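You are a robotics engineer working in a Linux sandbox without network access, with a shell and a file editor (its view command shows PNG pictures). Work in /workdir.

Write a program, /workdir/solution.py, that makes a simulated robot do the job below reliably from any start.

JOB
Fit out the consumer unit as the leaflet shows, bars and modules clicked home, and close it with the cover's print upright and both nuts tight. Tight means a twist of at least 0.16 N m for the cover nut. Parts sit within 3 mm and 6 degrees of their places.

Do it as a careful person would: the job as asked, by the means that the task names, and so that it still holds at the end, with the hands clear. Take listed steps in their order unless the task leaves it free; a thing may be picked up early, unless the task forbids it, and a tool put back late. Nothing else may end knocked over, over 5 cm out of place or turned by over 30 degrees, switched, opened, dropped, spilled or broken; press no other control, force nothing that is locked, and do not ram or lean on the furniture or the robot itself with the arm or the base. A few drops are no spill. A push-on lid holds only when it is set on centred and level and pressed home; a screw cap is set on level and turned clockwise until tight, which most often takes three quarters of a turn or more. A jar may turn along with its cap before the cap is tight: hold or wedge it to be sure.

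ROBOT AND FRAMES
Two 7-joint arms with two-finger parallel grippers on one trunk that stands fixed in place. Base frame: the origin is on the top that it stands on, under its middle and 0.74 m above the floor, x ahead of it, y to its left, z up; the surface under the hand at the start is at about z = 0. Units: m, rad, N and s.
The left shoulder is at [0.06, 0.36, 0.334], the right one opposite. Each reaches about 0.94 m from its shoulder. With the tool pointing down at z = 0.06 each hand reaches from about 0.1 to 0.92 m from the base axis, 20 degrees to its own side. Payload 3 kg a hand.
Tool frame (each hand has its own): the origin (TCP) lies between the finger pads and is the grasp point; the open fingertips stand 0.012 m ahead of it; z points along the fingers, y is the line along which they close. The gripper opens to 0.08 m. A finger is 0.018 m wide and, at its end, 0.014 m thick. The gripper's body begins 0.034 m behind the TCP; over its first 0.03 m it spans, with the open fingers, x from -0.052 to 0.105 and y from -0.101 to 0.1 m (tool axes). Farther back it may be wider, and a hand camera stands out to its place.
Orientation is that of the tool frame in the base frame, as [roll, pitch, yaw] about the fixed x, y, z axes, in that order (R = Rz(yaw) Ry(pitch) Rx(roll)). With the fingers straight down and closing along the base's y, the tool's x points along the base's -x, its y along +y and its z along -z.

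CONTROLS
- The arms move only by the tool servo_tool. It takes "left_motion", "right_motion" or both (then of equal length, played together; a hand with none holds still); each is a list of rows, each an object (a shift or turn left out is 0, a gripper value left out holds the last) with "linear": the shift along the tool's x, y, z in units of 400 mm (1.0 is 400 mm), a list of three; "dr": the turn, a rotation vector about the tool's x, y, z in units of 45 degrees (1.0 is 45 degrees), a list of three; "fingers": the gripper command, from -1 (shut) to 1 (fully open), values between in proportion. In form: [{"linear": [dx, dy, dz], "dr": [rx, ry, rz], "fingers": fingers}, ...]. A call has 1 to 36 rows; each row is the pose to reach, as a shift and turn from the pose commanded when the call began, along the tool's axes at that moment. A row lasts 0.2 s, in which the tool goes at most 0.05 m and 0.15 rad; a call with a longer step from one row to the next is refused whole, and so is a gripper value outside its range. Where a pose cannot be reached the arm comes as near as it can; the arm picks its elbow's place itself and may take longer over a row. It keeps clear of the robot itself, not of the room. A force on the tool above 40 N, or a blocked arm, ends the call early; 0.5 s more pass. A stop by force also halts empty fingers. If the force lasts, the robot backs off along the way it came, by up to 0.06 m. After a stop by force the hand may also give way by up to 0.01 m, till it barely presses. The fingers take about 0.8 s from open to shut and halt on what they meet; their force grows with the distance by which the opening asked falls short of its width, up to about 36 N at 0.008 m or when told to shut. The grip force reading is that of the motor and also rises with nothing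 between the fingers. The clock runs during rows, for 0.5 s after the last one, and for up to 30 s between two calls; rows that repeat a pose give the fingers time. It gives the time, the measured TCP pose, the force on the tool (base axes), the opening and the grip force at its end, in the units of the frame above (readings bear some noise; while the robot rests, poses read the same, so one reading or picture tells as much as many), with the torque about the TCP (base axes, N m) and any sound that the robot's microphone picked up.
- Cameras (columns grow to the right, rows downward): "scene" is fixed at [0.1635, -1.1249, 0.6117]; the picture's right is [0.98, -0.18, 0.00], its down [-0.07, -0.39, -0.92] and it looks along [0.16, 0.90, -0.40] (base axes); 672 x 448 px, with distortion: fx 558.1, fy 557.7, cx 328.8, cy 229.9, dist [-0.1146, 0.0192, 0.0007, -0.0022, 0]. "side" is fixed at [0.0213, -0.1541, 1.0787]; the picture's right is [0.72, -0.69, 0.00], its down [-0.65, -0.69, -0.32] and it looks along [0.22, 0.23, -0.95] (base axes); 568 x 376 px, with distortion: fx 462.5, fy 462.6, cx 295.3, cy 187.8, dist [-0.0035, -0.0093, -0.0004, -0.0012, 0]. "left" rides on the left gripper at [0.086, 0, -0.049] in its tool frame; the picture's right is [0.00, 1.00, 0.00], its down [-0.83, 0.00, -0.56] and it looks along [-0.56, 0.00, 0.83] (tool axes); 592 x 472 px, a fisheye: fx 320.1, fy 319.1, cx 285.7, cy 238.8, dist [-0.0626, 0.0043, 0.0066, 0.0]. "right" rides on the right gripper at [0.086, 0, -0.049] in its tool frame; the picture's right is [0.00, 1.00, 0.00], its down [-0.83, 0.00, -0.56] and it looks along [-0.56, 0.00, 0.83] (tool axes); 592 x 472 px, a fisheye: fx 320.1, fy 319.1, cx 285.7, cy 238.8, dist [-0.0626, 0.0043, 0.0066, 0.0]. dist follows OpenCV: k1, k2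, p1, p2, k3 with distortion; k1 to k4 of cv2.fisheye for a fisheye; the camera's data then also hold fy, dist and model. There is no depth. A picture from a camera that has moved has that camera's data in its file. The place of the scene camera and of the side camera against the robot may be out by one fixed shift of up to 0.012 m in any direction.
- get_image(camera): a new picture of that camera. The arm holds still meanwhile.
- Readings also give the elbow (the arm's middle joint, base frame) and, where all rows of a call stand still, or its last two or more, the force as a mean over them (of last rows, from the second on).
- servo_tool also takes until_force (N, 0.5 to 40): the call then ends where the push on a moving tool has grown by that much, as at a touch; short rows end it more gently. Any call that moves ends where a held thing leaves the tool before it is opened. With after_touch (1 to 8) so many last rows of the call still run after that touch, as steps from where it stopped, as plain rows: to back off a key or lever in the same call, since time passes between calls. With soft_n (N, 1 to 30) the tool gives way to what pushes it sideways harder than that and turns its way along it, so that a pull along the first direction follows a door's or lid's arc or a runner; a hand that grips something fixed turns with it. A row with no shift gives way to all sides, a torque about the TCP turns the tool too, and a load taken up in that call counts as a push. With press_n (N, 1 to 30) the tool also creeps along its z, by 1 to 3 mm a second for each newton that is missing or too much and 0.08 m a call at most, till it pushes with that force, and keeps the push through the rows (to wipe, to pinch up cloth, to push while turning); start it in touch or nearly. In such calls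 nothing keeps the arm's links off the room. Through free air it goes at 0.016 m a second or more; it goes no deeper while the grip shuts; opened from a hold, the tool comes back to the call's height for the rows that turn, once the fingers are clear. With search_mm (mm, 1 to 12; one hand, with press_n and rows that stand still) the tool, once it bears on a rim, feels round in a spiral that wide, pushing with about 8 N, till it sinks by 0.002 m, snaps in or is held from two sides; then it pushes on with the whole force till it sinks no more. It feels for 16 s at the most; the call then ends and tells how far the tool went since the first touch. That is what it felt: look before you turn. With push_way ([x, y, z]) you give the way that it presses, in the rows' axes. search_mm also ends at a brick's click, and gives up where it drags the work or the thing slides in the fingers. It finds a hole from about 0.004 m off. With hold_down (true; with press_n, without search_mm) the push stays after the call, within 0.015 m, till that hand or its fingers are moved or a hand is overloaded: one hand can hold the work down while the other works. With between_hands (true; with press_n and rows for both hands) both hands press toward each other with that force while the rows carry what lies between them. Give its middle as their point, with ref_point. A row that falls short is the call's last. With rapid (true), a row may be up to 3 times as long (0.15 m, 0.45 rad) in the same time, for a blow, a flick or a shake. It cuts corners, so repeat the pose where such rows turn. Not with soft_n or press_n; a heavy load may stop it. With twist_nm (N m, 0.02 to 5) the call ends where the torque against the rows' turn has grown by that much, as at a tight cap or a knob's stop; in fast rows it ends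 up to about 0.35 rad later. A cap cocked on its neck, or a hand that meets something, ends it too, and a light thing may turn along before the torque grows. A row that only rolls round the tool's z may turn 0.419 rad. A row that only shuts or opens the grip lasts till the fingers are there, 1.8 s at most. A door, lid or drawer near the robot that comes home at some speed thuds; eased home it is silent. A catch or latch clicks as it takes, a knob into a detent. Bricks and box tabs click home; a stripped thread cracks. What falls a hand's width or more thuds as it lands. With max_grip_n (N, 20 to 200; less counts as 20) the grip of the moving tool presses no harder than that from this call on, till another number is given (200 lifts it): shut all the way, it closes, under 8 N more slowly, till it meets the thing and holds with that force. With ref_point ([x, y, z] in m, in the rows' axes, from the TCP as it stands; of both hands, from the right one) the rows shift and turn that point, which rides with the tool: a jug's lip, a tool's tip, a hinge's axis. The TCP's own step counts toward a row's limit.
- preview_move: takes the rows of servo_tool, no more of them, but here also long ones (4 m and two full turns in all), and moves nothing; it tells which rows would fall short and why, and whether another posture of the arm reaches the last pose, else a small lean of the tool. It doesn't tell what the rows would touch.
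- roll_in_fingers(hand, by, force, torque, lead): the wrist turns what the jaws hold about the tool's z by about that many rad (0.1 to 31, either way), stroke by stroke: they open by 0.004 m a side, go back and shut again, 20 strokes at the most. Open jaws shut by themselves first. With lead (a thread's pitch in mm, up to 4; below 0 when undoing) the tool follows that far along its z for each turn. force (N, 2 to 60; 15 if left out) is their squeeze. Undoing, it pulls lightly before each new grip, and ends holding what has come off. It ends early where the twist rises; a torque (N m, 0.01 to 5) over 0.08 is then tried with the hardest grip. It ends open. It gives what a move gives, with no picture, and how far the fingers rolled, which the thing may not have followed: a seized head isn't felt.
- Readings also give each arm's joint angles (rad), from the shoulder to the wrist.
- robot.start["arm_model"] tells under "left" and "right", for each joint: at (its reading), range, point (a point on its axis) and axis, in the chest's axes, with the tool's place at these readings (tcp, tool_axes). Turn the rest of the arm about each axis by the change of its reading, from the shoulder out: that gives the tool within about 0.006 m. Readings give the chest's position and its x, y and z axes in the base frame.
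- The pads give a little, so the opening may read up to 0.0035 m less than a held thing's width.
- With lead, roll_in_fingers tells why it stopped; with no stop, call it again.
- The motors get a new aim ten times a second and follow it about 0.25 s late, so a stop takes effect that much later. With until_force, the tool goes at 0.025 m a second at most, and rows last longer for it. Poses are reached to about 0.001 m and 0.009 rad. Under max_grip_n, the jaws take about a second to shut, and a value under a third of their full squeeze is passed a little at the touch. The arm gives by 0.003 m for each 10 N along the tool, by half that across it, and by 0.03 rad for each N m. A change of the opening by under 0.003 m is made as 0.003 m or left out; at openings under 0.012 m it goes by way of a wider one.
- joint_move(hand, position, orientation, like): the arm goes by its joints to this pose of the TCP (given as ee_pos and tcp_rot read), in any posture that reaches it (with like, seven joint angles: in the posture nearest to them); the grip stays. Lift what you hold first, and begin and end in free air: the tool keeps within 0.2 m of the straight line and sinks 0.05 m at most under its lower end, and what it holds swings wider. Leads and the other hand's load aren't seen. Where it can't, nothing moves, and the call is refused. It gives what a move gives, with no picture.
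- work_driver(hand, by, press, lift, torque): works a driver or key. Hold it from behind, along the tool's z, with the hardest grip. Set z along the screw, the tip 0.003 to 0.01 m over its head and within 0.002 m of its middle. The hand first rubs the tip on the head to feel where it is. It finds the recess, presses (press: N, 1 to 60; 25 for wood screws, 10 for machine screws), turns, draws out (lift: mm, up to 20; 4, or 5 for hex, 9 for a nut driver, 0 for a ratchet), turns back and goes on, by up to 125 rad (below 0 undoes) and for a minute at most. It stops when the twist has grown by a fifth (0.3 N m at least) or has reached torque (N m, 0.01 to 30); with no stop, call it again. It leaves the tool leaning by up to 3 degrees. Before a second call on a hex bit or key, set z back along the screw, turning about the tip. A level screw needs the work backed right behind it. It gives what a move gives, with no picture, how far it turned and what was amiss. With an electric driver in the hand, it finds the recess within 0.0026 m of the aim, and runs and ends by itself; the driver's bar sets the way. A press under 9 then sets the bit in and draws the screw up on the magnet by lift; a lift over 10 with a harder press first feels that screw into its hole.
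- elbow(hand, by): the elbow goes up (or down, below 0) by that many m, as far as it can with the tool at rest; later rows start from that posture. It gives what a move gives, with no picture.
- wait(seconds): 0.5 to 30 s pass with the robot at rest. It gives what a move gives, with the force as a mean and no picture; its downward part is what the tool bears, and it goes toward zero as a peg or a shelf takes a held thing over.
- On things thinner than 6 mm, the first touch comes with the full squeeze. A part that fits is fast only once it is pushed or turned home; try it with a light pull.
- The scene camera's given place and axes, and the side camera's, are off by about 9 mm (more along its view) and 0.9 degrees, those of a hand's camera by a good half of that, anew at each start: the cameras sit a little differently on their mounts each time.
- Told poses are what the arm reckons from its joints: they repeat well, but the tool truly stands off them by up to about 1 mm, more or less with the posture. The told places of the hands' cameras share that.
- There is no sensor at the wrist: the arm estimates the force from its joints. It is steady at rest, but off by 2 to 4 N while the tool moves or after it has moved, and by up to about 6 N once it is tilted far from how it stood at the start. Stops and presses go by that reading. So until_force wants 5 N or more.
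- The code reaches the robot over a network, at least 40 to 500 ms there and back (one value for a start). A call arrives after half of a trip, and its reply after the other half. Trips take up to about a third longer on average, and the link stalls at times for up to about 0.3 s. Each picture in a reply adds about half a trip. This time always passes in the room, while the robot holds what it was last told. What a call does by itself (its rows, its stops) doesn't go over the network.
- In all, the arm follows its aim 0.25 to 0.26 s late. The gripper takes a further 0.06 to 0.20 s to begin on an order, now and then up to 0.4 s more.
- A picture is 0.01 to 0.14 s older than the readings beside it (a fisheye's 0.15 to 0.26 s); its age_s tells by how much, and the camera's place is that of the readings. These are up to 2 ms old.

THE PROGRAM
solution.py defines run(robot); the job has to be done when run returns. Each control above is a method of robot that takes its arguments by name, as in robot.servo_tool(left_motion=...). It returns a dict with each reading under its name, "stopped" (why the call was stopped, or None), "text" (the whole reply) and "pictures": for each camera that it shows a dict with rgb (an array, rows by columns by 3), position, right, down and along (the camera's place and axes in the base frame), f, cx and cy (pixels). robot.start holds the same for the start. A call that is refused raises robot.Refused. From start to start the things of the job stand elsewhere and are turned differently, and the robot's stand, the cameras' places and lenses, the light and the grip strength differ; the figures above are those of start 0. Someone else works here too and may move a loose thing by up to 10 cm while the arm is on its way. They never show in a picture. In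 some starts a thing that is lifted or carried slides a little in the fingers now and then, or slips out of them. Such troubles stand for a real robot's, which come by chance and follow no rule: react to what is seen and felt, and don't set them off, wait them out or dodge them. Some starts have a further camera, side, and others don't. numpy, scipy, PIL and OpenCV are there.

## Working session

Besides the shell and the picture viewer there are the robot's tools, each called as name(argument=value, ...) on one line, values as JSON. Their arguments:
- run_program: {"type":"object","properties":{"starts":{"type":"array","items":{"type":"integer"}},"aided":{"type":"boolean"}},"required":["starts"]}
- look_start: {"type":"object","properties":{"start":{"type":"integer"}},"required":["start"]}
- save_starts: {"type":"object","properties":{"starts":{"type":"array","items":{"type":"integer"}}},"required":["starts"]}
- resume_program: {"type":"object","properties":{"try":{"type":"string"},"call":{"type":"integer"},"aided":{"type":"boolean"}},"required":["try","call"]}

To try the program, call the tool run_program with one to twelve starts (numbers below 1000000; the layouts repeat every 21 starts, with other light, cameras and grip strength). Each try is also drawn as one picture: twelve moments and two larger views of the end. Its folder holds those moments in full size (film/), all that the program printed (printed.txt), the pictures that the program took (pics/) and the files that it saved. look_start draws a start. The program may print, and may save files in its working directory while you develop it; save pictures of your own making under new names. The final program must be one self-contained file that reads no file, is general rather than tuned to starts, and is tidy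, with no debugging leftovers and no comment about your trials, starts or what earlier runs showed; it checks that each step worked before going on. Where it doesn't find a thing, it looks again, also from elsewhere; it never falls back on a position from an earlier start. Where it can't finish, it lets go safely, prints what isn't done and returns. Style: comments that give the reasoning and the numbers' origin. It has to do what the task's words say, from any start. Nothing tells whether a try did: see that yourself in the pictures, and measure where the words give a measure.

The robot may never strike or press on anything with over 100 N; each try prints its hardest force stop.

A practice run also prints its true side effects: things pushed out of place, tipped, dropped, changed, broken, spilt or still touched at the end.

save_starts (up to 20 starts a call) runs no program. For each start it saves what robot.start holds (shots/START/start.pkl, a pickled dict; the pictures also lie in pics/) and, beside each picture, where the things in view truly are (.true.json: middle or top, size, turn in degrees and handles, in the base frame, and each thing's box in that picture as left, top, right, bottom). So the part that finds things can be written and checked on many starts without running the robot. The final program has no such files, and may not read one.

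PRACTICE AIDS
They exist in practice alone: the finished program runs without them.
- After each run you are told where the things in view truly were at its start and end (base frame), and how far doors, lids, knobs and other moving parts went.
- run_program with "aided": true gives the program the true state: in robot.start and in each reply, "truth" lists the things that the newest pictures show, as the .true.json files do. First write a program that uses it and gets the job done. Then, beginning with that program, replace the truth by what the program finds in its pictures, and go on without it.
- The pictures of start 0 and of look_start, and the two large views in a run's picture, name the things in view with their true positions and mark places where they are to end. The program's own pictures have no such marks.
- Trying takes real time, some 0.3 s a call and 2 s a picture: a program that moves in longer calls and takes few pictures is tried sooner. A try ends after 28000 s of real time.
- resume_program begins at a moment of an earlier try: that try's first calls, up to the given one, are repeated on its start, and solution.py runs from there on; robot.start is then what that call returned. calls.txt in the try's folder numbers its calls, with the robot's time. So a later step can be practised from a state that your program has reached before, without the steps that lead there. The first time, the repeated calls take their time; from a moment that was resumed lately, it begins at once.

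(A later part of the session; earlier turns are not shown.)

```bash
cd /workdir; cat src/d_vision.py src/e_find.py src/e_search.py
```

```text
# ---------------------------------------------------------------- pictures

def tone(colour):
    """Brightness, red-green and blue-green as logarithms, so that shade shifts only the first, which counts less."""
    return (np.log(colour + 0.06) @ np.array([[0.16, 1, 0], [0.16, -1, -1], [0.16, 0, 1]])).astype(np.float32)


class View:
    """One fisheye picture with the camera's pose, and the hand that it shows."""

    def __init__(self, picture, tool, opening, mount, white):
        self.rgb = picture['rgb'].astype(np.float32)
        self.told = pose(picture['position'], np.array([picture['right'], picture['down'], picture['along']]).T)
        self.focal, self.centre = np.array([picture['f'], picture['fy']]), np.array([picture['cx'], picture['cy']])
        self.lens = np.r_[np.asarray(picture['dist'])[::-1], 1]
        self.tool, self.hand = tool, (hand_shape(opening), tool)
        self.correct(mount, white)
        pixels = np.dstack(np.meshgrid(np.arange(0, 592, 8), np.arange(0, 472, 8))).reshape(-1, 2) + 3.5
        clear = self.shows(pixels) & np.isinf(trace([self.hand], self, self.rays(pixels))[0])
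        clear = cv2.resize(clear.reshape(59, 74).astype(np.float32), self.rgb.shape[1::-1], interpolation=cv2.INTER_NEAREST)
        self.clear = cv2.erode(clear, np.ones((11, 11)))  # 1 where the picture shows the room, not the hand

    def correct(self, mount, white):
        self.T = self.told @ mount
        self.eye = self.T[:3, 3]
        self.image = (self.rgb / white).astype(np.float32)
        self.tones = tone(self.image)

    def project(self, points):
        p = (points - self.eye) @ self.T[:3, :3]
        off_axis = np.hypot(p[..., 0], p[..., 1]) + 1e-12
        angle = np.arctan2(off_axis, p[..., 2])
        return p[..., :2] * (angle * np.polyval(self.lens, angle ** 2) / off_axis)[..., None] * self.focal + self.centre

    def rays(self, pixels):
        xy = (pixels - self.centre) / self.focal
        bent = np.hypot(xy[:, 0], xy[:, 1]) + 1e-12
        angle = bent
        for _ in range(6):
            angle = bent / np.polyval(self.lens, angle ** 2)
        return np.c_[xy * (np.sin(angle) / bent)[:, None], np.cos(angle)] @ self.T[:3, :3].T

    def shows(self, pixels):
        """Inside the frame and inside the lens's circle (radius about 310 pixels)."""
        return (((pixels > 4) & (pixels < np.array(self.rgb.shape[1::-1]) - 5)).all(axis=-1)
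                & (np.linalg.norm(pixels - self.centre, axis=-1) < 300))


def sample(image, pixels):
    rows = pixels.reshape(-1, pixels.shape[-2], 2).astype(np.float32)
    values = cv2.remap(image, rows, None, cv2.INTER_LINEAR, borderMode=cv2.BORDER_REPLICATE)
    return values.reshape(pixels.shape[:-1] + image.shape[2:])


def trace(scene, view, rays):
    """Distance, paint and expected colour along a view's rays into a list of (shape, pose)."""
    depth, paint, facing_up = np.full(len(rays), np.inf), np.full(len(rays), PAINTS.index('hidden')), np.zeros((len(rays), 1))
    for shape, T in scene:
        near = np.flatnonzero(np.linalg.norm(np.cross(rays, T[:3, 3] - view.eye), axis=1) < shape.radius)
        d, p, normal = shape.cast(apply(inv(T), view.eye), rays[near] @ T[:3, :3])
        hit = d < depth[near]
        depth[near[hit]], paint[near[hit]], facing_up[near[hit]] = d[hit], p[hit], normal[hit] @ T[2:3, :3].T
    # Right under the hand, upward faces get less than half of the light.
    x, y, z = apply(inv(view.tool), view.eye + np.minimum(depth, 1)[:, None] * rays).T
    light = 1 - 0.55 * np.exp(-(x / 0.025) ** 2 - (y / 0.08) ** 2 - (z / 0.06) ** 2)
    return depth, paint, tone(COLOURS[paint] * np.where(facing_up > 0.6, light[:, None], SIDE_SHADE))


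class Edges:
    """The edge points of a shape that a view should show, each with the step in colour expected across it."""

    def __init__(self, view, shape, T, others):
        self.view = view
        eye = apply(inv(T), view.eye)
        points, ways = shape.outline(eye, max(2 * MM, np.linalg.norm(eye) / 60))
        pixels = view.project(apply(T, points))
        along = view.project(apply(T, points + ways * MM)) - pixels
        length = np.linalg.norm(along, axis=1)
        keep = view.shows(pixels) & (length > 0.25)
        points, pixels, across = points[keep], pixels[keep], (along[:, ::-1] * [1, -1] / (length[:, None] + 1e-9))[keep]
        probes = pixels + np.array([-2.2, -0.3, 0.3, 2.2])[:, None, None] * across
        scene = [(shape, T), view.hand, (TABLE, np.eye(4))] + others
        depth, paint, colour = (a.reshape((4, len(points)) + a.shape[1:])
                                for a in trace(scene, view, view.rays(probes.reshape(-1, 2))))
        step = colour[2] - colour[1]
        size = np.linalg.norm(step, axis=1)
        wide = np.linalg.norm(colour[3] - colour[0] - step, axis=1) < 0.5 * size
        bare = depth[1:3].min(axis=0) > np.linalg.norm(points - eye, axis=1) - 2 * MM
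        keep = bare & wide & (size > 0.17) & (paint != PAINTS.index('hidden')).all(axis=0)
        self.points, self.across, self.step, self.size = points[keep], across[keep], step[keep], size[keep]

    def likeness(self, seen):
        """0 to 1: how well steps in colour (edge points on the last axis but one) match the expected ones."""
        match = (seen * self.step).sum(axis=-1) / self.size
        cosine = match / (np.linalg.norm(seen, axis=-1) + 1e-6)
        return np.clip(match / (0.35 * self.size), 0, 1) * np.clip(2.5 * cosine - 0.75, 0, 1)

    def support(self, poses, reach=2.0):
        """For each pose, the share of the edges that the picture has within about `reach` pixels."""
        pixels = self.view.project(np.einsum('nij,kj->nki', poses[:, :3, :3], self.points) + poses[:, None, :3, 3])
        tones = cv2.GaussianBlur(self.view.tones, (0, 0), 0.4 * reach)
        return self.likeness(sample(tones, pixels + reach * self.across) - sample(tones, pixels - reach * self.across)).mean(axis=1)

    def offsets(self, T, reach):
        """How many pixels each edge lies off its predicted place, and how far to trust that."""
        steps = np.arange(-reach - 2.5, reach + 2.51, 0.5)
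        lines = self.view.project(apply(T, self.points)) + steps[:, None, None] * self.across
        profile = sum(sample(self.view.image, lines + k * self.across[:, ::-1] * [1, -1]) for k in (-1, 0, 1)) / 3
        slope = np.linalg.norm(gaussian_filter1d(profile, 1.8, axis=0, order=1, mode='nearest'), axis=-1)
        before, top, after = slope[3:-5], slope[4:-4], slope[5:-3]
        trust = (top > before) * (top >= after) * self.likeness(tone(profile[8:]) - tone(profile[:-8]))
        best = (trust * np.sqrt(top) * np.exp(-0.5 * (steps[4:-4, None] / reach) ** 2)).argmax(axis=0)
        before, top, after, trust = (a[best, np.arange(len(best))] for a in (before, top, after, trust))
        between = np.clip(0.5 * (before - after) / np.minimum(before - 2 * top + after, -1e-9), -1, 1)
        return steps[best + 4] + 0.5 * between, trust * np.clip(top / 0.06, 0, 1)


def fit(views, shape, T, others, spread, reaches=(5, 3, 2, 1.5), frame=None, start=None):
    """Move a shape's pose, from T or from `start`, till its edges lie on those in the views.

    `spread` is how far T may be off in shift and turn, in the axes of `frame` (the thing's own if left out).
    Returns the pose and the share of its edges found there.
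    """
    frame = T if frame is None else frame
    spread = np.asarray(spread, float)
    change = np.zeros(6) if start is None else untwist(inv(frame) @ start @ inv(T) @ frame) / spread

    def placed(v):
        return frame @ twist(v * spread) @ inv(frame) @ T

    for reach in reaches:
        edges = [e for e in (Edges(view, shape, placed(change), others) for view in views) if len(e.points)]
        if sum(len(e.points) for e in edges) < 8:
            return T, 0.0
        offset, trust = np.concatenate([e.offsets(placed(change), reach) for e in edges], axis=1)

        def positions(v):
            return np.concatenate([(e.view.project(apply(placed(v), e.points)) * e.across).sum(axis=1) for e in edges])

        slopes = (np.array([positions(change + 0.01 * d) for d in np.eye(6)]) - positions(change)).T / 0.01
        step = np.zeros(6)
        for scale in reach * np.array([1, 0.5, 0.35, 0.3, 0.3]):
            # Neighbouring points share their errors, so each counts as if it were good to 1.5 pixels.
            weight = trust / (1 + ((offset - slopes @ step) / scale) ** 2) ** 2 / 1.5 ** 2
            step = np.linalg.solve(slopes.T * weight @ slopes + np.eye(6), slopes.T * weight @ offset - change)
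        change = change + step
    T = placed(change)
    return T, np.average([e.support(T[None])[0] for e in edges], weights=[len(e.points) for e in edges])


def scan(views, shape, T, others, shifts, reach=3.0, frame=None):
    """The best of many changes (rows of shift and turn, in `frame`) to a pose, as a start for fit."""
    frame = T if frame is None else frame
    changes = np.tile(np.eye(4), (len(shifts), 1, 1))
    changes[:, :3, :3], changes[:, :3, 3] = Rotation.from_rotvec(shifts[:, 3:]).as_matrix(), shifts[:, :3]
    poses = frame @ changes @ (inv(frame) @ T)
    edges = [Edges(view, shape, T, others) for view in views]
    score = np.zeros(len(poses)) + sum(e.support(poses, reach) * len(e.points) for e in edges if len(e.points))
    return poses[(score * (1 - 0.05 * np.abs(shifts[:, :3]).sum(axis=1) / np.abs(shifts[:, :3]).max())).argmax()]


def grid(x=(0,), y=(0,), z=(0,), roll=(0,), pitch=(0,), yaw=(0,)):
    """All combinations of shifts (mm) and turns (degrees)."""
    return np.array(list(itertools.product(x, y, z, roll, pitch, yaw))) * ([MM] * 3 + [DEG] * 3)


# ---------------------------------------------------------------- finding things anywhere on the table

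SPOT = 2.5 * MM
TONE_SPREAD = np.array([0.18, 0.1, 0.13], np.float32)  # how far a tone strays between lights and cameras


def pattern(shape, rest):
    """A shape from above, as groups of points of one height and paint, and a ring of free air (paint None)."""
    corners = shape.wire(rest)[:, :3]
    low, high = corners.min(axis=0) - 6 * MM, corners.max(axis=0) + 6 * MM
    x, y = np.meshgrid(np.arange(low[0], high[0], MM), np.arange(low[1], high[1], MM))
    tops = np.c_[x.ravel(), y.ravel(), np.ones(x.size)]
    depth, paint, _ = shape.cast(apply(inv(rest), tops), np.tile(-rest[2, :3], (x.size, 1)))
    inside = np.isfinite(depth)
    level = np.round((1 - np.where(inside, depth, 1)) / (3 * MM))
    groups = {(z, p): inside & (level == z) & (paint == p) for z, p in set(zip(level[inside], paint[inside]))}
    apart = cv2.distanceTransform((~inside).reshape(x.shape).astype(np.uint8), cv2.DIST_L2, 3).ravel()
    groups[round(0.6 * level.max()), None] = (apart > 2.5) & (apart < 6)
    cores = {key: cv2.erode(g.reshape(x.shape).astype(np.uint8), np.ones((2, 2))).ravel() > 0 for key, g in groups.items()}
    return [(z * 3 * MM, p, tops[core, :2][::core.sum() // 1500 + 1]) for (z, p), core in cores.items() if core.sum() >= 12]


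class Plan:
    """Views merged on level planes: how much each spot at some height looks like a paint, or like free air."""

    def __init__(self, views, low, high):
        self.views, self.maps = views, {}
        self.spots = np.dstack(np.meshgrid(*(np.arange(a, b, SPOT) for a, b in zip(low, high))))

    def level(self, z):
        return np.dstack([self.spots, np.full(self.spots.shape[:2], z)])

    def map(self, z, paint):
        if (z, paint) not in self.maps:
            points, wood = self.level(z), tone(np.array(PAINT['wood']))
            wanted = wood if paint is None else tone(COLOURS[paint])
            spread = TONE_SPREAD + 0.2 * np.abs(wanted - wood)  # blur mixes in the surroundings
            total, weights, most = np.zeros((3,) + points.shape[:2])
            for view in self.views:
                pixels = view.project(points)
                clear = sample(view.clear, pixels) * (view.eye[2] > z + 0.02)
                like = clear / (1 + (((sample(view.tones, pixels) - wanted) / spread) ** 2).sum(axis=-1) / 6) ** 3
                # Near and steep views are the sharpest and the least hidden.
                weight = (view.eye[2] - z) ** 4 / ((points - view.eye) ** 2).sum(axis=-1) ** 4
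                total, weights, most = total + like * weight, weights + clear * weight, np.maximum(most, like)
            # Air is free if any view sees the table through it.
            self.maps[z, paint] = (most if paint is None else total / (weights + 1e-3)).astype(np.float32)
        return self.maps[z, paint]

    def outside(self, solids):
        points = self.level(0.005).reshape(-1, 3)
        inside = [(np.abs(apply(inv(T), points)) < half).all(axis=1) for T, half in solids]
        return ~np.any(inside, axis=0).reshape(self.spots.shape[:2])

    def candidates(self, shape, rest, taken):
        """Places outside the boxes `taken` for a shape that rests so, best first: (score from 0 to 1, pose)."""
        groups, yaws = pattern(shape, rest), np.arange(0, 360, 5) * DEG
        # A small mark tells as much about a thing's kind as a large plain face.
        weights = np.array([min(len(points), 200) ** 0.5 for *_, points in groups])
        reach = int(max(np.linalg.norm(points, axis=1).max() for *_, points in groups) / SPOT) + 1
        bins = (np.arange(-reach, reach + 2) - 0.5) * SPOT
        scores = np.zeros(yaws.shape + self.spots.shape[:2], np.float32)
        for score, R in zip(scores, turn(2, yaws)[:, :2, :2]):
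            for (z, paint, points), weight in zip(groups, weights / weights.sum()):
                kernel = np.histogram2d(*(R @ points.T)[::-1], bins)[0]
                score += weight * np.log(cv2.filter2D(self.map(z, paint), -1, kernel / kernel.sum()) + 0.05)
        scores = np.exp(scores) * self.outside(taken)
        while scores.max() > 0:
            k, row, column = np.unravel_index(scores.argmax(), scores.shape)
            yield scores[k, row, column], flat(*self.spots[row, column], yaws[k]) @ rest
            alike = np.abs(wrap(yaws - yaws[k])) < 150 * DEG  # turned end for end, it is another candidate
            scores[alike, max(row - 7, 0):row + 8, max(column - 7, 0):column + 8] = 0


# ---------------------------------------------------------------- finding a thing however it has fallen

LOOSE_SPREAD = np.array([0.27, 0.11, 0.14], np.float32)  # as TONE_SPREAD, with room for shadows and slanted faces
OCTANTS = np.array(list(itertools.product((-1, 1), repeat=3)))
# The six ways to lie on a face, as rotations; the first is upright.
FACES = np.array([turn(0, 0), turn(1, 90 * DEG), turn(1, -90 * DEG), turn(0, 90 * DEG), turn(0, -90 * DEG), turn(0, np.pi)])


def resemblance(tones, wanted):
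    return 1 / (1 + (((tones - wanted) / LOOSE_SPREAD) ** 2).sum(axis=-1) / 6) ** 3


class Window:
    """A straightened part of a view, `half` to each side of a place, as evidence of what the known scene leaves out."""

    def __init__(self, view, scene, middle, half, pixel):
        self.eye, distance = view.eye, np.linalg.norm(middle - view.eye)
        along = (middle - view.eye) / distance
        self.axes = Rotation.align_vectors([along], [UP])[0].as_matrix()
        self.focal, self.centre, self.pixel = distance / pixel, int(half / pixel), pixel
        u, v = np.meshgrid(*[np.arange(-self.centre, self.centre + 1) / self.focal] * 2)
        rays = np.dstack([u, v, np.ones(u.shape)]) @ self.axes.T
        rays /= np.linalg.norm(rays, axis=-1, keepdims=True)
        depth, paint, expected = trace(scene + [(TABLE, np.eye(4))], view, rays.reshape(-1, 3))
        pixels = view.project(view.eye + rays)
        self.depth = (depth.reshape(u.shape) * (rays @ along)).astype(np.float32)
        self.valid = (sample(view.clear, pixels) * view.shows(pixels) * (paint.reshape(u.shape) != PAINTS.index('hidden'))).astype(np.float32)
        image = sample(view.image, pixels)
        self.tones = tone(image)
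        # Thin lines that differ from the known scene are only its edges, a little out of place.
        self.known = cv2.morphologyEx(resemblance(self.tones, expected.reshape(image.shape)), cv2.MORPH_CLOSE, np.ones((3, 3)))
        logs = cv2.GaussianBlur(np.log(image + 0.06), (0, 0), 0.7)
        gx, gy = (cv2.Sobel(logs, -1, *way, scale=1 / 8) for way in ((1, 0), (0, 1)))
        # An edge's direction as a doubled angle, so that it does not matter which side is the brighter.
        self.grain = np.dstack([(gy * gy - gx * gx).sum(-1), -2 * (gx * gy).sum(-1)]) / ((gx * gx + gy * gy).sum(-1)[..., None] + 0.005)
        self.cache = {}

    def pixels(self, points):
        """Pixels of points given in the window's axes, from its eye."""
        return points[..., :2] * (self.focal / points[..., 2:]) + self.centre

    def gain(self, paint, blur):
        """Up to 1 where a paint explains the picture and the known scene does not; down to -1 for the reverse.
        The paint None stands for any colour that is far from the known scene's."""
        if (paint, blur) not in self.cache:
            like = np.maximum(0.75 - 3.3 * self.known, 0) if paint is None else resemblance(self.tones, tone(0.8 * COLOURS[paint]))
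            gain = like - np.maximum(self.known, 0.25)
            self.cache[paint, blur] = cv2.GaussianBlur(gain * self.valid, (0, 0), blur / self.pixel)
        return self.cache[paint, blur]

    def edges(self, blur):
        if blur not in self.cache:
            spread = cv2.GaussianBlur(self.grain * self.valid[..., None], (0, 0), blur / self.pixel)
            self.cache[blur] = np.dstack([spread * np.hypot(1, 0.7 * blur / self.pixel), self.depth])
        return self.cache[blur]


class Sketch:
    """A few dozen points of a shape's faces and edges, and from which octants each can be seen."""

    def __init__(self, shape):
        self.middle, size, dice = shape.centre, shape.size, np.random.default_rng(0)
        areas = np.tile(size.prod() / size, 2)
        normals = np.r_[np.eye(3), -np.eye(3)][dice.choice(6, 6000, p=areas / areas.sum())]
        self.normals = np.r_[normals, np.tile(UP, (50 * len(shape.low), 1))]
        starts = self.normals + np.r_[dice.uniform(shape.least, shape.most, (6000, 3)),
                                      dice.uniform(shape.low.repeat(50, axis=0), shape.high.repeat(50, axis=0))]
        depth, paints, _ = shape.cast(starts, -self.normals)
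        groups = [np.flatnonzero(np.isfinite(depth) & (paints == p)) for p in np.unique(paints[np.isfinite(depth)])]
        # Small marks get more than their share of points; they tell a thing's kind and which way round it is.
        groups = [g[:int(len(g) ** 0.5 * 0.9)] for g in groups if len(g) > 30]
        chosen, ends = np.concatenate(groups), np.cumsum([len(g) for g in groups])
        self.paints = [(paints[g[0]], slice(end - len(g), end)) for g, end in zip(groups, ends)]
        self.normals = self.normals[chosen]
        faces = starts[chosen] - depth[chosen, None] * self.normals
        edges, self.ways = shape.outline(self.middle + 1, size.max() / 6)
        inner = np.sort(np.abs(edges - self.middle) / size, axis=1)[:, 1]
        keep = np.argsort(dice.random(len(edges)) - 0.5 * inner)[:90]
        self.points, self.ways, self.count = np.r_[faces, edges[keep]] - self.middle, self.ways[keep], len(faces)
        self.visible = np.array([shape.cast(self.points + self.middle + o, -np.tile(o, (len(self.points), 1)) / 3 ** 0.5)[0] > 3 ** 0.5 - 2 * MM
                                 for o in OCTANTS], np.float32)

    def merit(self, windows, R, p, blur):
        """How well the windows bear out the shape at turns R with its middle at p; about 1.5 at best."""
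        total, seen = np.zeros(len(R)), np.zeros(len(R))
        for window in windows:
            turned, place = (window.axes.T @ R).astype(np.float32), ((p - window.eye) @ window.axes).astype(np.float32)
            points, ways = (np.tensordot(a.astype(np.float32), turned, (1, 2)) for a in (self.points, self.ways))
            points += place
            pixels = window.pixels(points)
            toward = -np.einsum('nij,ni->nj', turned, place) / np.linalg.norm(place, axis=1, keepdims=True)
            looks = sample(window.edges(blur), pixels)
            bare = self.visible[(toward > 0) @ [4, 2, 1]].T * (points[..., 2] < looks[..., 2] + 0.004)
            area = np.maximum(self.normals @ toward.T, 0) * bare[:self.count]
            gain = np.concatenate([sample(window.gain(paint, blur), pixels[part]) for paint, part in self.paints])
            du, dv = (ways[..., i] - ways[..., 2] * place[:, i] / place[:, 2] for i in (0, 1))
            along = (looks[self.count:, :, 0] * (du * du - dv * dv) + looks[self.count:, :, 1] * 2 * du * dv) / (du * du + dv * dv + 0.05)
            total += (area * gain).sum(axis=0) / (0.25 * self.count) * 0.7
            total += (np.minimum(along, 0.8) * bare[self.count:]).sum(axis=0) / (0.6 * len(self.ways))
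        return total / len(windows)


class Ground:
    """The known scene's height above each spot of an area, and how much each spot looks covered by something unknown."""

    def __init__(self, scene, low, high):
        self.low, spots = np.array(low), np.dstack(np.meshgrid(*(np.arange(a, b, SPOT) for a, b in zip(low, high))))
        tops = np.dstack([spots, np.ones(spots.shape[:2])]).reshape(-1, 3)
        depth = np.ones(len(tops))
        for shape, T in scene:
            near = np.linalg.norm(tops[:, :2] - T[:2, 3], axis=1) < shape.radius
            if near.any() and T[2, 2] > 0.99:  # under what leans there may be room
                depth[near] = np.minimum(depth[near], shape.cast(apply(inv(T), tops[near]), np.tile(-T[2, :3], (near.sum(), 1)))[0])
        self.height = (1 - depth).reshape(spots.shape[:2]).astype(np.float32)
        self.points = np.dstack([spots, self.height + 0.007])

    def covered(self, windows, paints):
        total, weights = np.zeros((2,) + self.height.shape)
        for window in windows:
            points = (self.points - window.eye) @ window.axes
            pixels = window.pixels(points)
            inside = (np.abs(pixels - window.centre) < window.centre).all(axis=-1) & (points[..., 2] > 0)
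            seen = inside * sample(window.valid, pixels) * (points[..., 2] < sample(window.depth, pixels))
            total += seen * np.max([sample(window.gain(paint, 2 * MM), pixels) for paint in paints], axis=0)
            weights += seen
        return total / (weights + 0.5)

    def lowest(self, sketch, R, p):
        """The height of a shape's middle at which it comes to rest on the known scene."""
        points = np.tensordot(sketch.points.astype(np.float32), R.astype(np.float32), (1, 2))
        return (sample(self.height, (points[..., :2] + (p[:, :2] - self.low).astype(np.float32)) / SPOT) - points[..., 2]).max(axis=0)


def guesses(sketch, windows, ground, odds, face):
    """Poses in which a shape that lies more or less on one face explains the windows. Thousands are dropped at random
    on the spots, by their `odds`, and the best are bred on with ever smaller changes."""
    dice, count, brood = np.random.default_rng(0), 12000, 1
    size = np.linalg.norm(sketch.points, axis=1).max()
    slant = Rotation.from_rotvec(dice.normal(size=(count, 3)) * dice.choice([0.02, 0.2, 0.5], (count, 1)))
    R = turn(2, dice.uniform(0, 2 * np.pi, count)) @ slant.as_matrix() @ face
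    p = ground.points.reshape(-1, 3)[dice.choice(odds.size, count, p=odds.ravel() / odds.sum())] + dice.normal(size=(count, 3)) * size / 8
    p[:, 2] = ground.lowest(sketch, R, p) + 0.02 * (dice.random(count) < 0.2)  # some may lie on another unknown thing
    for keep, young, step in ((250, 12, 4), (120, 16, 3), (80, 20, 3), (50, 30, 2), (25, 40, 1.5), (12, 60, 1), (6, 80, 0.7), (3, 1, 0.7)):
        step *= MM * np.clip(size / 0.055, 0.45, 2.5)
        merit = sketch.merit(windows, R, p, max(step, 0.6 * MM))
        # Each family keeps only its best, so that one good guess does not crowd out a better one that is not yet ripe.
        best = merit.reshape(-1, brood).argmax(axis=1) + np.arange(0, len(R), brood)
        best, brood = best[np.argsort(-merit[best])[:keep]], young
        change = dice.normal(size=(keep, young, 6)) * step * dice.uniform(0.2, 1.2, (keep, young, 1))
        change[:, 0] = 0
        change = change.reshape(-1, 6)
        R = Rotation.from_rotvec(change[:, 3:] * 1.4 / size).as_matrix() @ np.repeat(R[best], young, axis=0)
        p = np.repeat(p[best], young, axis=0) + change[:, :3]
        p[:, 2] = np.maximum(p[:, 2], ground.lowest(sketch, R, p) - 2 * MM)
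    return [(m, pose(middle - turned @ sketch.middle, turned)) for m, turned, middle in zip(merit[best], R, p)]


def best_pose(shape, views, windows, ground, scene, odds, hints):
    """(worth, share of its edges seen, pose) for the pose in which a shape best explains what is unknown in some views.
    `hints` are poses to try besides."""
    sketch, found = Sketch(shape), []

    def merit(T):
        return sketch.merit(windows, T[None, :3, :3], apply(T, shape.centre)[None], 0.7 * MM)[0]

    ranked = sorted((guess for face in FACES for guess in guesses(sketch, windows, ground, odds, face)), key=lambda g: -g[0])
    for T in hints + [T for worth, T in ranked if worth > ranked[0][0] - 0.25]:
        T = max(T, T @ flat(0, 0, np.pi), key=merit)
        T, support = fit(views, shape, T, scene, [0.003] * 3 + [0.08] * 3, (4, 3, 2, 1.5), T @ pose(shape.centre))
        found.append((merit(T) + support, support, T))
    return max(found, key=lambda f: f[0])
```

```bash
cd /workdir; cat src/f_arm.py src/g_cell.py
```

```text
# ---------------------------------------------------------------- moving an arm

PARKED = np.array([-1.4, -0.3, 0.0, 1.9, 0.0, 1.54, 0.0])  # high up and swung out to its own side
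SELF_GAP = 0.027  # the robot itself refuses to come nearer than about 25 mm to its own body
ROOM_GAP, TRAVEL_GAP = 0.012, 0.024  # kept from the room in slow and in fast moves
WORLD = np.eye(4)


class Arm:
    def __init__(self, cell, side):
        self.cell, self.side, self.chain = cell, side, Chain(cell.robot.start, side)
        self.mount, self.white = np.eye(4), np.full(3, 150.0)
        self.load = self.held = self.width = None  # the thing in the fingers, its pose in the tool frame, their opening
        self.failures = []  # tool poses at which a grasp did not work
        self.note(cell.robot.start)
        self.aim = self.tool

    def note(self, reply):
        self.q = np.array(reply[self.side + '_joint angles'])
        self.tool = pose(reply[self.side + '_ee_pos'], Rotation.from_euler('xyz', reply[self.side + '_tcp_rot']).as_matrix())
        self.force = np.array(reply[self.side + '_ft_force'])
        self.torque = np.array(reply[self.side + '_ft_torque'])
        self.opening = reply[self.side + '_gripper_width']

    @property
    def other(self):
        return next(arm for arm in self.cell.arms if arm is not self)

    def look(self):
        """A picture at rest; the fisheye's pictures are up to 0.26 s old, so the arm first waits."""
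        self.cell.call('wait', seconds=0.5)
        picture = self.cell.listen(self.cell.robot.get_image(camera=self.side))['pictures'][self.side]
        return View(picture, self.tool, self.opening, self.mount, self.white)

    # ----- planning

    def burden(self):
        fingers = balls(finger_balls(self.opening))
        return fingers if self.load is None else np.r_[fingers, self.load.shape.wire(self.held)]

    def spare(self, q, extra, low=False, beside=None):
        """How much room each posture leaves beyond what it needs; `low` lets the hand go down among the things."""
        body = self.chain.body(q, extra)
        if beside is None:
            beside = PARKED if self.other.load is None else self.other.q
        neighbour = np.concatenate(self.other.chain.body(np.array([beside]), balls(finger_balls(OPEN))), axis=1)
        moving = np.concatenate(body[1:4] if low else body[1:], axis=1)
        return np.minimum.reduce([self.chain.own_gap(body) - SELF_GAP, 0.2 * (self.chain.slack(q) - 0.04),
                                  ball_gap(np.concatenate(body[1:], axis=1), neighbour) - SELF_GAP,
                                  box_gap(moving, self.cell.furniture() + self.cell.heaps()) - (ROOM_GAP if low else TRAVEL_GAP)])

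    def ranked(self, T, extra, low=False):
        """The clear postures for a pose with their costs, best first: arm in one plane, room to spare."""
        q = self.chain.postures(T)
        if not len(q):
            return []
        spare = self.spare(q, extra, low)
        cost = 8 * (np.abs(q[:, 2]) + np.abs(q[:, 4])) + 3 * np.abs(q[:, 6]) + 800 * np.clip(0.02 - spare, 0, 1)
        cost += 15 * (np.abs(q[:, 4]) > np.pi / 2)  # a wrist turned over takes a wide swing to turn back
        return [(cost[i], q[i]) for i in np.argsort(cost) if spare[i] > 0]

    def clear_along(self, q, poses, opening):
        """For each of some low poses in turn, whether the arm gets there from q with room to spare."""
        for T in poses:
            q = self.chain.follow(self.chain.follow(q, T), T)
            yield self.spare(q[None], balls(finger_balls(opening)), low=True)[0] > 0

    def route(self, goal):
        """Postures up to `goal` between which the joints can move straight, by trees grown from both ends."""
        def spare(q):
            return self.spare(q, self.burden(), beside=self.other.q)

        least = min(0, spare(np.array([self.q, goal])).min()) - 0.001

        def joined(a, b):
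            line = np.linspace(a, b, int(np.abs(a - b).max() / 0.03) + 2)
            return spare(line[::6]).min() > least and spare(line).min() > least

        def length(path):
            return np.linalg.norm(np.diff(path, axis=0) * [2, 2, 2, 2, 1, 1, 0.5], axis=1).sum()

        if joined(self.q, goal):
            return [goal]
        dice, trees = np.random.default_rng(0), ([[self.q]], [[goal]])
        for scatter in np.linspace(0.15, 1.0, 12):
            vias = self.q + (goal - self.q) * dice.random((150, 1)) + dice.normal(size=(150, 7)) * scatter
            vias = vias[spare(vias) > 0.005]
            for via in sorted(vias, key=lambda q: length([self.q, q, goal]))[:20]:
                links = [next((path + [via] for path in sorted(tree, key=lambda p: length(p + [via]))[:4]
                               if joined(path[-1], via)), None) for tree in trees]
                if all(links):
                    return links[0][1:] + links[1][-2::-1]
                for tree, link in zip(trees, links):
                    tree += [link] if link else []
        raise NoWay(f'the {self.side} arm has no clear way')

    # ----- moving

    def travel(self, goal):
        """Through free air to a posture. Legs that bow much, or that the robot refuses, are cut in two."""
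        ahead = self.route(goal)
        while ahead:
            q = ahead[0]
            line = np.array([self.chain.tool(p)[:3, 3] for p in np.linspace(self.q, q, 9)])
            bow = np.linalg.norm(line - np.linspace(line[0], line[-1], 9), axis=1).max()
            if bow < 0.12 and line[:, 2].min() > line[[0, -1], 2].min() - 0.03 and self.swing(q):
                ahead.pop(0)
            elif np.abs(q - self.q).max() > 0.15:
                ahead.insert(0, (self.q + q) / 2)
            else:
                raise NoWay(f'the {self.side} arm refuses to go on')

    def swing(self, q):
        T = self.chain.tool(q)
        try:
            self.cell.call('joint_move', hand=self.side, position=T[:3, 3].tolist(), like=q.tolist(),
                           orientation=Rotation.from_matrix(T[:3, :3]).as_euler('xyz').tolist())
        except Trouble:
            return False
        self.aim = T
        self.check_arrival(0.008)
        return True

    def check_arrival(self, within):
        miss = untwist(inv(self.aim) @ self.tool)
        if self.cell.stopped or np.linalg.norm(miss[:3]) > within or np.linalg.norm(miss[3:]) > 0.05:
            self.aim = self.tool
            raise Trouble(self.cell.stopped or f'the {self.side} hand did not get where it was sent')

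    def travel_to(self, T):
        options = self.ranked(T, self.burden())
        if not options:
            raise Trouble(f'the {self.side} arm cannot reach a pose')
        self.travel(min(options, key=lambda o: o[0] + 3 * np.abs(o[1] - self.q).sum())[1])

    def park(self):
        if np.abs(self.q - PARKED).max() > 0.15:
            self.travel(PARKED)

    def take_over(self):
        """Only one arm works at a time; the other is parked well out of its way."""
        self.other.park()

    def row(self, T, opening=None):
        change = untwist(inv(self.aim) @ T)
        row = {'linear': (change[:3] / 0.4).tolist(), 'dr': (change[3:] / (45 * DEG)).tolist()}
        return row if opening is None else {**row, 'fingers': float(np.clip(opening / 0.04 - 1, -1, 1))}

    def reaches(self, poses):
        reply = self.cell.robot.preview_move(**{self.side + '_motion': [self.row(T) for T in poses]})
        return 'fall short' not in self.cell.listen(reply)['text']

    def play(self, poses, opening=None, **options):
        """One row for each pose, in calls of 36. Returns why the robot stopped on the way, or None."""
        for first in range(0, len(poses), 36):
            part = poses[first:first + 36]
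            self.cell.call('servo_tool', **{self.side + '_motion': [self.row(T, opening) for T in part]}, **options)
            self.aim = self.tool if self.cell.stopped else part[-1]
            if self.cell.stopped:
                break
        return self.cell.stopped

    def go(self, T, step=0.02, turn_step=0.1, **options):
        """Straight to a pose, at most `step` a row."""
        change = untwist(inv(self.aim) @ T)
        count = int(max(np.linalg.norm(change[:3]) / step, np.linalg.norm(change[3:]) / turn_step)) + 1
        return self.play([self.aim @ twist(change * i / count) for i in range(1, count + 1)], **options)

    def move(self, T, **options):
        """As go, where nothing should be in the way."""
        self.go(T, **options)
        self.check_arrival(0.003)

    def grip(self, opening):
        """The jolt of a touch can stop the call and halt the fingers; then they are told again."""
        for _ in range(3):
            if not self.go(self.aim, opening=opening):
                break

    def has_failed_at(self, T):
        return any(np.abs(untwist(inv(P) @ T) / ([0.012] * 3 + [0.15] * 3)).max() < 1 for P in self.failures)


# ---------------------------------------------------------------- the work place

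# How many times a thing that lies on each of the FACES must be turned over before it can be fitted. The jaws cannot
# span a bar or the comb lengthwise, so from their side these go by way of standing on end; the comb is taken from there.
TURNINGS = {**dict.fromkeys(MODULES + ['inlet', 'nut'], (0, 1, 1, 1, 1, 2)), **dict.fromkeys(BARS, (0, 1, 1, 2, 2, 2)),
            'comb': (0, 0, 0, 1, 1, 1), 'cover': (0, 9, 9, 9, 9, 9)}
LOOSE_TOP = 75  # mm: the height of the modules


def face_of(shape, T):
    """Which of the FACES a shape at T lies on, flat on the table or in the comb's holder; None if it leans or lies higher."""
    face = (FACES[:, 2] @ T[2, :3]).argmax()
    level = FACES[face, 2] @ T[2, :3] > np.cos(5 * DEG)
    return face if level and apply(T, shape.centre)[2] - np.abs(FACES[face, 2]) @ shape.size / 2 < 6.5 * MM else None


def laid_flat(shape, T):
    """The pose in which a shape near T lies on the table, on the face that is lowest."""
    R = FACES[(FACES[:, 2] @ T[2, :3]).argmax()]
    return flat(*apply(T, shape.centre)[:2], yaw_of(T @ pose(R=R.T))) @ shape.resting(R)


class Thing:
    def __init__(self, kind, T):
        self.kind, self.shape, self.T = kind, SHAPES[kind], T
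        self.seated, self.tries = kind == 'holder', 0

    @property
    def fallen(self):
        """The cover can be taken by its handles wherever it lies."""
        face = face_of(self.shape, self.T)
        return not self.seated and self.kind != 'cover' and (face is None or TURNINGS[self.kind][face] > 0)


class Cell:
    """The robot and what it knows of the things before it."""

    def __init__(self, robot):
        self.robot, self.stopped = robot, None
        self.clicks = 0  # how many catches hold: each snaps as it takes and pops as it lets go
        self.arms = self.left, self.right = Arm(self, 'left'), Arm(self, 'right')
        self.unit = self.leaflet = self.table = None
        self.things, self.last_seen = [], []

    def call(self, control, **arguments):
        try:
            reply = getattr(self.robot, control)(**arguments)
        except self.robot.Refused as refusal:
            raise Trouble(f'{control} was refused: {refusal}')
        for arm in self.arms:
            arm.note(reply)
        self.stopped = reply['stopped']
        return self.listen(reply)

    def listen(self, reply):
        sounds = str(reply.get('heard'))
        self.clicks += sounds.count('snap') - sounds.count('pop')
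        return reply

    def clipped(self):
        """The seated things that should have clicked."""
        return [t for t in self.things if t.seated and t.kind in MODULES + BARS]

    def lose(self, thing):
        self.things.remove(thing)
        self.last_seen.append(thing.T[:2, 3])

    def loose(self, kind=None):
        return [t for t in self.things if not t.seated and kind in (None, t.kind)]

    def note_table(self):
        """The table is convex, so it lies under everything between the things and the arms that stand on it."""
        feet = [shape.wire(T)[:, :2] for shape, T in self.scene()] + [arm.chain.shoulder[None, :2] for arm in self.arms]
        self.table = cv2.convexHull(np.concatenate(feet).astype(np.float32))

    def furniture(self):
        """Table, wall, the mast between the arms, the leaflet's stand, and the corners beyond the table's ends, where
        the room's posts stand. Until the unit and the leaflet have been measured, all room that they may take is kept."""
        fixed = [solid(WORLD, -300, 900, -900, 900, -100, 0), solid(WORLD, 750, 900, -900, 900, 0, 1500),
                 solid(WORLD, -200, 85, -55, 55, 0, 150), solid(WORLD, -400, 20, -45, 45, 0, 1500)]
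        y, doubt = (0, 110) if self.unit is None else (self.unit[1, 3], 0)
        if self.leaflet is None:
            stand = solid(pose((0.48, y, 0)) @ LEANING, 0, 250, -290 - doubt, 290 + doubt, -30, 345)
        else:
            stand = solid(self.leaflet, -9, 160, -220, 220, -30, 320)
        return fixed + [stand, solid(pose((0, y, 0)), 590, 900, -1200, doubt - TABLE_END - 10, 0, 1500),
                        solid(pose((0, y, 0)), 590, 900, TABLE_END + 10 - doubt, 1200, 0, 1500)]

    def heaps(self):
        """Boxes round all things: the loose ones' height everywhere, any that stand on end, the unit with its cover."""
        top = LOOSE_TOP if len(self.clipped()) < len(ROW + BARS) else SHAPES['cover'].size[2] / MM + 2
        boxes = [solid(WORLD, -300, 900, -900, 900, -100, top)]
        boxes += [box for box in (t.shape.bounds(t.T) for t in self.loose() if t not in (self.left.load, self.right.load))
                  if box[0][2, 3] + np.abs(box[0][2, :3]) @ box[1] > top * MM]
        return boxes if self.unit is None else boxes + [solid(self.unit, -150, 150, -95, 95, 0, 102)]

    def scene(self, without=None):
        """What the pictures should show, as (shape, pose)."""
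        things = [(t.shape, t.T) for t in self.things if t is not without]
        return things if self.unit is None or without == 'unit' else things + [(SHAPES['unit'], self.unit)]

    def backdrop(self):
        """The scene, and as hidden what has no model: the leaflet, the mast and the arms' bases."""
        bases = [block('hidden', *arm.chain.shoulder[:2] / MM - (20, 0), 105, 105, 0, 330, True) for arm in self.arms]
        return self.scene() + [(Shape(bases), WORLD)] + [(Shape([block('hidden', 0, 0, *half[:2] / MM, -half[2] / MM, half[2] / MM)]), T)
                                                         for T, half in self.furniture()[1:5]]

    def solids(self, without=None):
        return self.furniture() + [s for shape, T in self.scene(without) for s in shape.solids(T)]
```

```bash
cd /workdir; cat src/h_survey.py
```

```text
# ---------------------------------------------------------------- looking round

CAMERA, GAZE = np.array([0.086, 0, -0.049]), np.array([-0.56, 0, 0.83])  # in the tool frame, as the robot's data give them
AREA = (0.08, -0.70), (0.68, 0.70)  # the part of the table that the hands can work on
# Camera places for the left arm (mirrored for the right): each spot of AREA is seen from at least three.
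LOOKOUTS = [(0.40, 0.10), (0.22, 0.08), (0.25, 0.27), (0.42, 0.30), (0.44, 0.50), (0.24, 0.50)]


def viewpoint(target, distance, yaw, lean):
    R = downward(yaw, lean)
    return pose(np.asarray(target) - R @ (CAMERA + distance * GAZE), R)


def look_from(arm, poses):
    """A view from the first of some poses that the arm can get to."""
    for T in poses:
        if arm.ranked(T, arm.burden()):
            arm.travel_to(T)
            return arm.look()
    raise NoWay(f'the {arm.side} arm cannot get to a place to look from')


def look_down(arm, x, y, height=0.33):
    """With the camera's side toward the arm's own base and leaning by 34 degrees, the camera looks straight down."""
    inward = np.arctan2(arm.chain.shoulder[1] - y, arm.chain.shoulder[0] - x)
    return look_from(arm, (viewpoint((x, y, height + dz), 0, inward + swing * DEG, lean * DEG)
                           for dz in (0, 0.06) for lean in (30, 15, 45) for swing in (0, 45, -45)))


def find_unit(cell):
    """The strip and the pockets make the unit unmistakable. The least blue part of a view is wood: a first white."""
    for arm, x, y in ((cell.left, 0.34, 0.05), (cell.left, 0.34, 0.3), (cell.right, 0.34, -0.05), (cell.right, 0.34, -0.3)):
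        arm.take_over()
        view = look_down(arm, x, y, 0.38)
        colours = view.rgb[view.clear > 0]
        blueness = colours[:, 2] / (colours[:, 0] + 1)
        arm.white = np.median(colours[blueness < np.percentile(blueness, 40)], axis=0) / PAINT['wood']
        view.correct(arm.mount, arm.white)
        T = next(Plan([view], (0.1, y - 0.35), (0.62, y + 0.35)).candidates(SHAPES['unit'], WORLD, cell.furniture()[2:4]))[1]
        T, support = fit([view], SHAPES['unit'], T, [], (0.008, 0.008, 0.008, 0.01, 0.01, 0.05), (7, 5, 3, 2))
        if support > 0.6:
            cell.unit = flat(*T[:2, 3], yaw_of(T))
            return view
    raise Trouble('the consumer unit is nowhere to be seen')


def floor_colour(view, unit):
    """The colour of the case's floor, in the free lanes on both sides of the rail."""
    points = np.array([(x, y, 15) for x in range(-110, 111, 5) for y in (-40, -35, -30, 30, 35, 40)]) * MM
    pixels = view.project(apply(unit, points))[None]
    return np.median(sample(view.rgb, pixels)[sample(view.clear, pixels) > 0], axis=0)


def calibrate(arm):
    """Find how the camera sits on the hand: the unit must come out level and in one place from every side."""
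    cell, shape = arm.cell, SHAPES['unit']
    middle, yaw = apply(cell.unit, (0, 0, 0.02)), yaw_of(cell.unit)
    views = [look_from(arm, (viewpoint(middle, distance + far, yaw + (side + swing) * DEG, lean * DEG)
                             for far in (0, 0.04, 0.08) for swing in (0, 20, -20)))
             for side, distance, lean in ((0, 0.21, 0), (-45, 0.27, 30), (-90, 0.21, 5), (-135, 0.27, 30), (180, 0.21, 0))]
    for needed, span in ((2, 18), (3, 6), (4, 3)):
        steps = np.arange(-span, span + 1, 3)
        arm.white = np.median([floor_colour(view, cell.unit) for view in views], axis=0)
        sights = []
        for view in views:
            view.correct(arm.mount, arm.white)
            T = scan([view], shape, cell.unit, [], grid(steps, steps, steps[::2], yaw=(-1, 1)), 4)
            T, support = fit([view], shape, T, [], [0.006] * 3 + [0.02] * 3, (7, 5, 3, 2, 1.5))
            if support > 0.7:
                sights.append((view.told, inv(view.T) @ T))
        if len(sights) < needed:
            raise Trouble(f'the {arm.side} camera does not see the unit well enough')

        def misses(v):
            # The arm's poses are good to about 0.5 mm and 0.004 rad; the mount is off by about 6 mm and 0.01 rad.
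            off = [untwist(inv(cell.unit @ flat(*v[6:])) @ told @ twist(v[:6]) @ seen) for told, seen in sights]
            return np.r_[(np.array(off) / ([0.0005] * 3 + [0.004] * 3)).ravel(), v[:6] / ([0.006] * 3 + [0.01] * 3)]

        v = least_squares(misses, np.zeros(9), loss='soft_l1', x_scale=0.001).x
        arm.mount, cell.unit = twist(v[:6]), cell.unit @ flat(*v[6:])
    return views


def looks_down(arm, places, height=0.33):
    """Views from those of some places that the arm can get to."""
    views = []
    for x, y in places:
        with contextlib.suppress(NoWay):
            views.append(look_down(arm, x, y, height))
    return views


def sweep(arm, shift=0.0):
    return looks_down(arm, [(x + shift, (y + shift) * np.sign(arm.chain.shoulder[1])) for x, y in LOOKOUTS])


WANTED = ['cover', 'neutral', 'earth'] + [colour for colour, _ in ROW] + ['comb', 'inlet', 'inlet', 'nut', 'nut']
ON_TABLE = (0.004, 0.004, 0.0007, 0.004, 0.004, 0.1)  # how far a thing that stands on the table may be off


def best_views(views, T, count=3):
    """The nearest views that show a place."""
    shown = [v for v in views if sample(v.clear, v.project(T[None, None, :3, 3]))[0, 0] > 0.5]
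    return sorted(shown, key=lambda v: np.linalg.norm(v.eye - T[:3, 3]))[:count]


def refine(views, shape, T, others, span=4.5):
    """The exact pose of a thing on the table near T, and the share of its edges that the views have there."""
    frame, steps = pose(apply(T, shape.centre)), np.arange(-span, span + 0.1, 1.5)
    T = scan(views, shape, T, others, grid(steps, steps, yaw=range(-9, 10, 3)), 2.5, frame)
    return fit(views, shape, T, others, ON_TABLE, (3, 2, 1.5), pose(apply(T, shape.centre)))


def take_stock(cell, views, area=AREA):
    """Add to the known things those that are still missing and that the views show."""
    plan = Plan(views, *area)
    for kind in dict.fromkeys(WANTED):
        count = missing(cell).count(kind)
        shape, found = SHAPES[kind], []
        rest = pose((0, 0, 0.005)) if kind == 'comb' else WORLD
        taken = cell.furniture()[1:] + [s.bounds(T) for s, T in cell.scene() if s is not SHAPES['holder']]
        for score, T in itertools.islice(plan.candidates(shape, rest, taken), 25 if count else 0):
            chosen = apart(found)[:count]
            if score < 0.4 or (len(chosen) == count and score < 0.88 * min(f[1] for f in chosen)):
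                break
            T, support = refine(best_views(views, T), shape, T, cell.scene())
            if support > (0.5 if kind == 'nut' else 0.55) and all(np.linalg.norm((T - t.T)[:3, 3]) > 0.013 for t in cell.loose()):
                found.append((score * support, score, T))
        cell.things += [Thing(kind, T) for *_, T in apart(found)[:count]]


def apart(found):
    """Of findings (merit, ..., pose) for one place, only the best."""
    kept = []
    for finding in sorted(found, key=lambda f: -f[0]):
        if all(np.linalg.norm(finding[-1][:2, 3] - other[-1][:2, 3]) > 0.018 for other in kept):
            kept.append(finding)
    return kept


def missing(cell):
    return [kind for kind in dict.fromkeys(WANTED) for _ in range(WANTED.count(kind) - sum(t.kind == kind for t in cell.things))]


def find_leaflet(cell, views):
    """Measure where the leaflet stands behind the unit: the hands pass close by, and it is easily pushed away."""
    foot = cell.unit @ flat(0, 0.16, 90 * DEG)
    views = sorted(views, key=lambda view: np.linalg.norm(view.eye - foot[:3, 3]))[:6]
    T = scan(views, LEAFLET, foot @ LEANING, cell.scene(), grid(range(-45, 46, 5), range(-100, 101, 5), yaw=range(-9, 10)), 4, foot)
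    T, support = fit(views, LEAFLET, T, cell.scene(), ON_TABLE, (4, 3, 2), foot)
    debug(f'leaflet {support:.2f}', inv(foot) @ T @ inv(LEANING))
    if support > 0.6:
        cell.leaflet = T


def survey(cell):
    find_leaflet(cell, [find_unit(cell)])
    views = []
    for arm in cell.arms:
        arm.take_over()
        calibrate(arm)
        views += sweep(arm)
    take_stock(cell, views)
    cell.things += [Thing('holder', t.T) for t in cell.things if t.kind == 'comb']
    find_leaflet(cell, views)
    cell.note_table()


# ---------------------------------------------------------------- looking for what has gone

def check_things(cell, views):
    """Forget those loose things that the views should show and do not."""
    for thing in cell.loose():
        near, others = best_views(views, thing.T), cell.scene(without=thing)
        edges = [e for e in (Edges(view, thing.shape, thing.T, others) for view in near) if len(e.points) > 15]
        if len(edges) > 1 and max(e.support(thing.T[None])[0] for e in edges) < 0.7:
            T, support = refine(near, thing.shape, thing.T, others)
            debug(f'check {thing.kind} {support:.2f}', inv(thing.T) @ T)
            if support > (0.4 if thing.kind == 'nut' else 0.6):  # brass stands out little from the wood
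                thing.T = T
            elif np.linalg.norm(near[0].eye[:2] - thing.T[:2, 3]) < 0.25:
                cell.things.remove(thing)


def paints_of(kinds):
    """The paints that cover most of some things, and None, since their colours change with the way they lie."""
    return {None} | {p for shape in map(SHAPES.get, kinds) for p in shape.paint[shape.bulky & (shape.half.max(axis=1) > 0.2 * shape.size.max())]}


def suspects(cell, views, area):
    """Where to look closer, as (middle, half width): at patches in the colour of what is missing, and, because grey
    on grey hardly shows from afar, at the unit."""
    windows = [Window(view, cell.backdrop(), view.eye * [1, 1, 0], 0.32, 2 * MM) for view in views]
    ground = Ground(cell.scene(), *area)
    covered = cv2.GaussianBlur(ground.covered(windows, paints_of(missing(cell))), (0, 0), 1.5)
    places = ground.points.reshape(-1, 3)
    x, y, _ = np.abs(apply(inv(cell.unit), places)).T
    covered = covered.ravel() * (x < (TABLE_END - 10) * MM) * ((x > 0.14) | (y > 0.085))
    found = [(0.1, apply(cell.unit, (0, 0, 0.04)), 0.18)] * bool((ground.height > 0.012).any())
    while len(found) < 4 and covered.max() > 0.04:
        peak = places[covered.argmax()]
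        near = np.linalg.norm(places - peak, axis=1) < 0.08
        found.append((covered.max(), np.average(places[near], axis=0, weights=np.maximum(covered[near], 0) ** 2), 0.1))
        covered[near] = 0
    debug('suspects ' + ' '.join(f'{f[0]:.2f} {f[1].round(2)}' for f in found))
    return [f[1:] for f in sorted(found, key=lambda f: -f[0])]


def look_round(cell, middle, distance):
    """Slanted views of a place from all sides that the nearer arm can get to."""
    arm, views = cell.left if middle[1] > 0 else cell.right, []
    arm.take_over()
    for yaw in np.array([0, 70, 140, -140, -70]) * DEG:
        with contextlib.suppress(NoWay):
            views.append(look_from(arm, (viewpoint(middle, distance + far, yaw + swing * DEG, lean * DEG)
                                         for far in (0, 0.05) for lean in (0, 12) for swing in (0, 20, -20))))
    return views


def settled(views, thing, others):
    """A thing that lies nearly flat on the table lies exactly so."""
    shape, T = thing.shape, thing.T
    if thing.kind == 'nut':  # round, so its x may as well be level
        T = T @ flat(0, 0, -np.arctan2(T[2, 0], T[2, 1]))
    if face_of(shape, T) is None:
        return T
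    T = laid_flat(shape, T)
    return fit(views, shape, T, others, ON_TABLE, (3, 2, 1.5), pose(apply(T, shape.centre)))[0]


def examine(cell, views, middle, half, hints):
    """Add the one missing thing that best explains close views of a place, in any pose. False if none does."""
    half += 0.12 * ('cover' in missing(cell))
    windows = [Window(view, cell.backdrop(), middle, half, max(MM, half / 150)) for view in views]
    ground, found = Ground(cell.scene(), middle[:2] - half, middle[:2] + half), []
    for kind in dict.fromkeys(missing(cell)):
        odds = np.maximum(ground.covered(windows, paints_of([kind])), 0) ** 2 + 0.01 * (ground.height > 0.012) + 1e-6
        near = [t.T for t in hints if t.kind == kind and np.linalg.norm(t.T[:3, 3] - middle) < half]
        worth, support, T = best_pose(SHAPES[kind], views, windows, ground, cell.scene(), odds, near)
        debug(f'examine {kind} {worth:.2f} {support:.2f} {apply(T, SHAPES[kind].centre).round(3)} {T[2, :3].round(2)}')
        if support > 0.5 and worth > 1:
            found.append((worth, Thing(kind, T)))
    if found:
        thing = max(found, key=lambda f: f[0])[1]
        thing.T = settled(views, thing, cell.scene())
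        cell.things.append(thing)
    return bool(found)


def search(cell, views, area, last_seen=()):
    """Look closely wherever some views hint at a missing thing. From afar a thing on its side may pass for one that
    stands, so what is found so is only returned as hints."""
    check_things(cell, views)
    count = len(cell.things)
    take_stock(cell, views, area)
    cell.things, hints = cell.things[:count], cell.things[count:]
    places = [(apply(t.T, t.shape.centre), 0.1) for t in hints] + (suspects(cell, views, area) if missing(cell) else [])
    done = []
    for middle, half in places + [(np.r_[spot, 0.02], 0.1) for spot in last_seen]:
        if missing(cell) and all(np.linalg.norm((middle - other)[:2]) > 0.05 for other in done):
            done.append(middle)
            close = look_round(cell, middle, 0.14 + 0.8 * half + 0.1 * ('cover' in missing(cell)))
            check_things(cell, close)
            while len(close) > 1 and missing(cell) and examine(cell, close, middle, half, hints):
                check_things(cell, close)
    return hints


def find_again(cell):
    """Look for what is missing: round the places where it was last seen, then all over the table from new places."""
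    # On their sides the modules look alike, so only those that stand keep their names.
    for thing in [t for t in cell.things if t.fallen and t.kind in MODULES]:
        cell.lose(thing)
    while cell.last_seen and missing(cell):
        x, y = np.clip(cell.last_seen.pop(0), *AREA)
        arm = cell.left if y > 0 else cell.right
        arm.take_over()
        views = looks_down(arm, [(max(x + dx, 0.25), y + dy) for dx, dy in ((0.05, 0), (-0.03, 0.07), (-0.03, -0.07))], 0.3)
        search(cell, views, np.clip([(x - 0.2, y - 0.2), (x + 0.2, y + 0.2)], *AREA), [(x, y)])
    cell.last_seen.clear()
    hints = []
    for shift in (0.03, -0.02):
        views = []
        for arm in cell.arms if missing(cell) else ():
            arm.take_over()
            views += sweep(arm, shift)
        if views:
            hints = search(cell, views, AREA)
    for thing in hints:  # a close look was of no help
        if thing.kind in missing(cell) and all(np.linalg.norm((thing.T - t.T)[:3, 3]) > 0.018 for t in cell.loose()):
            cell.things.append(thing)
```

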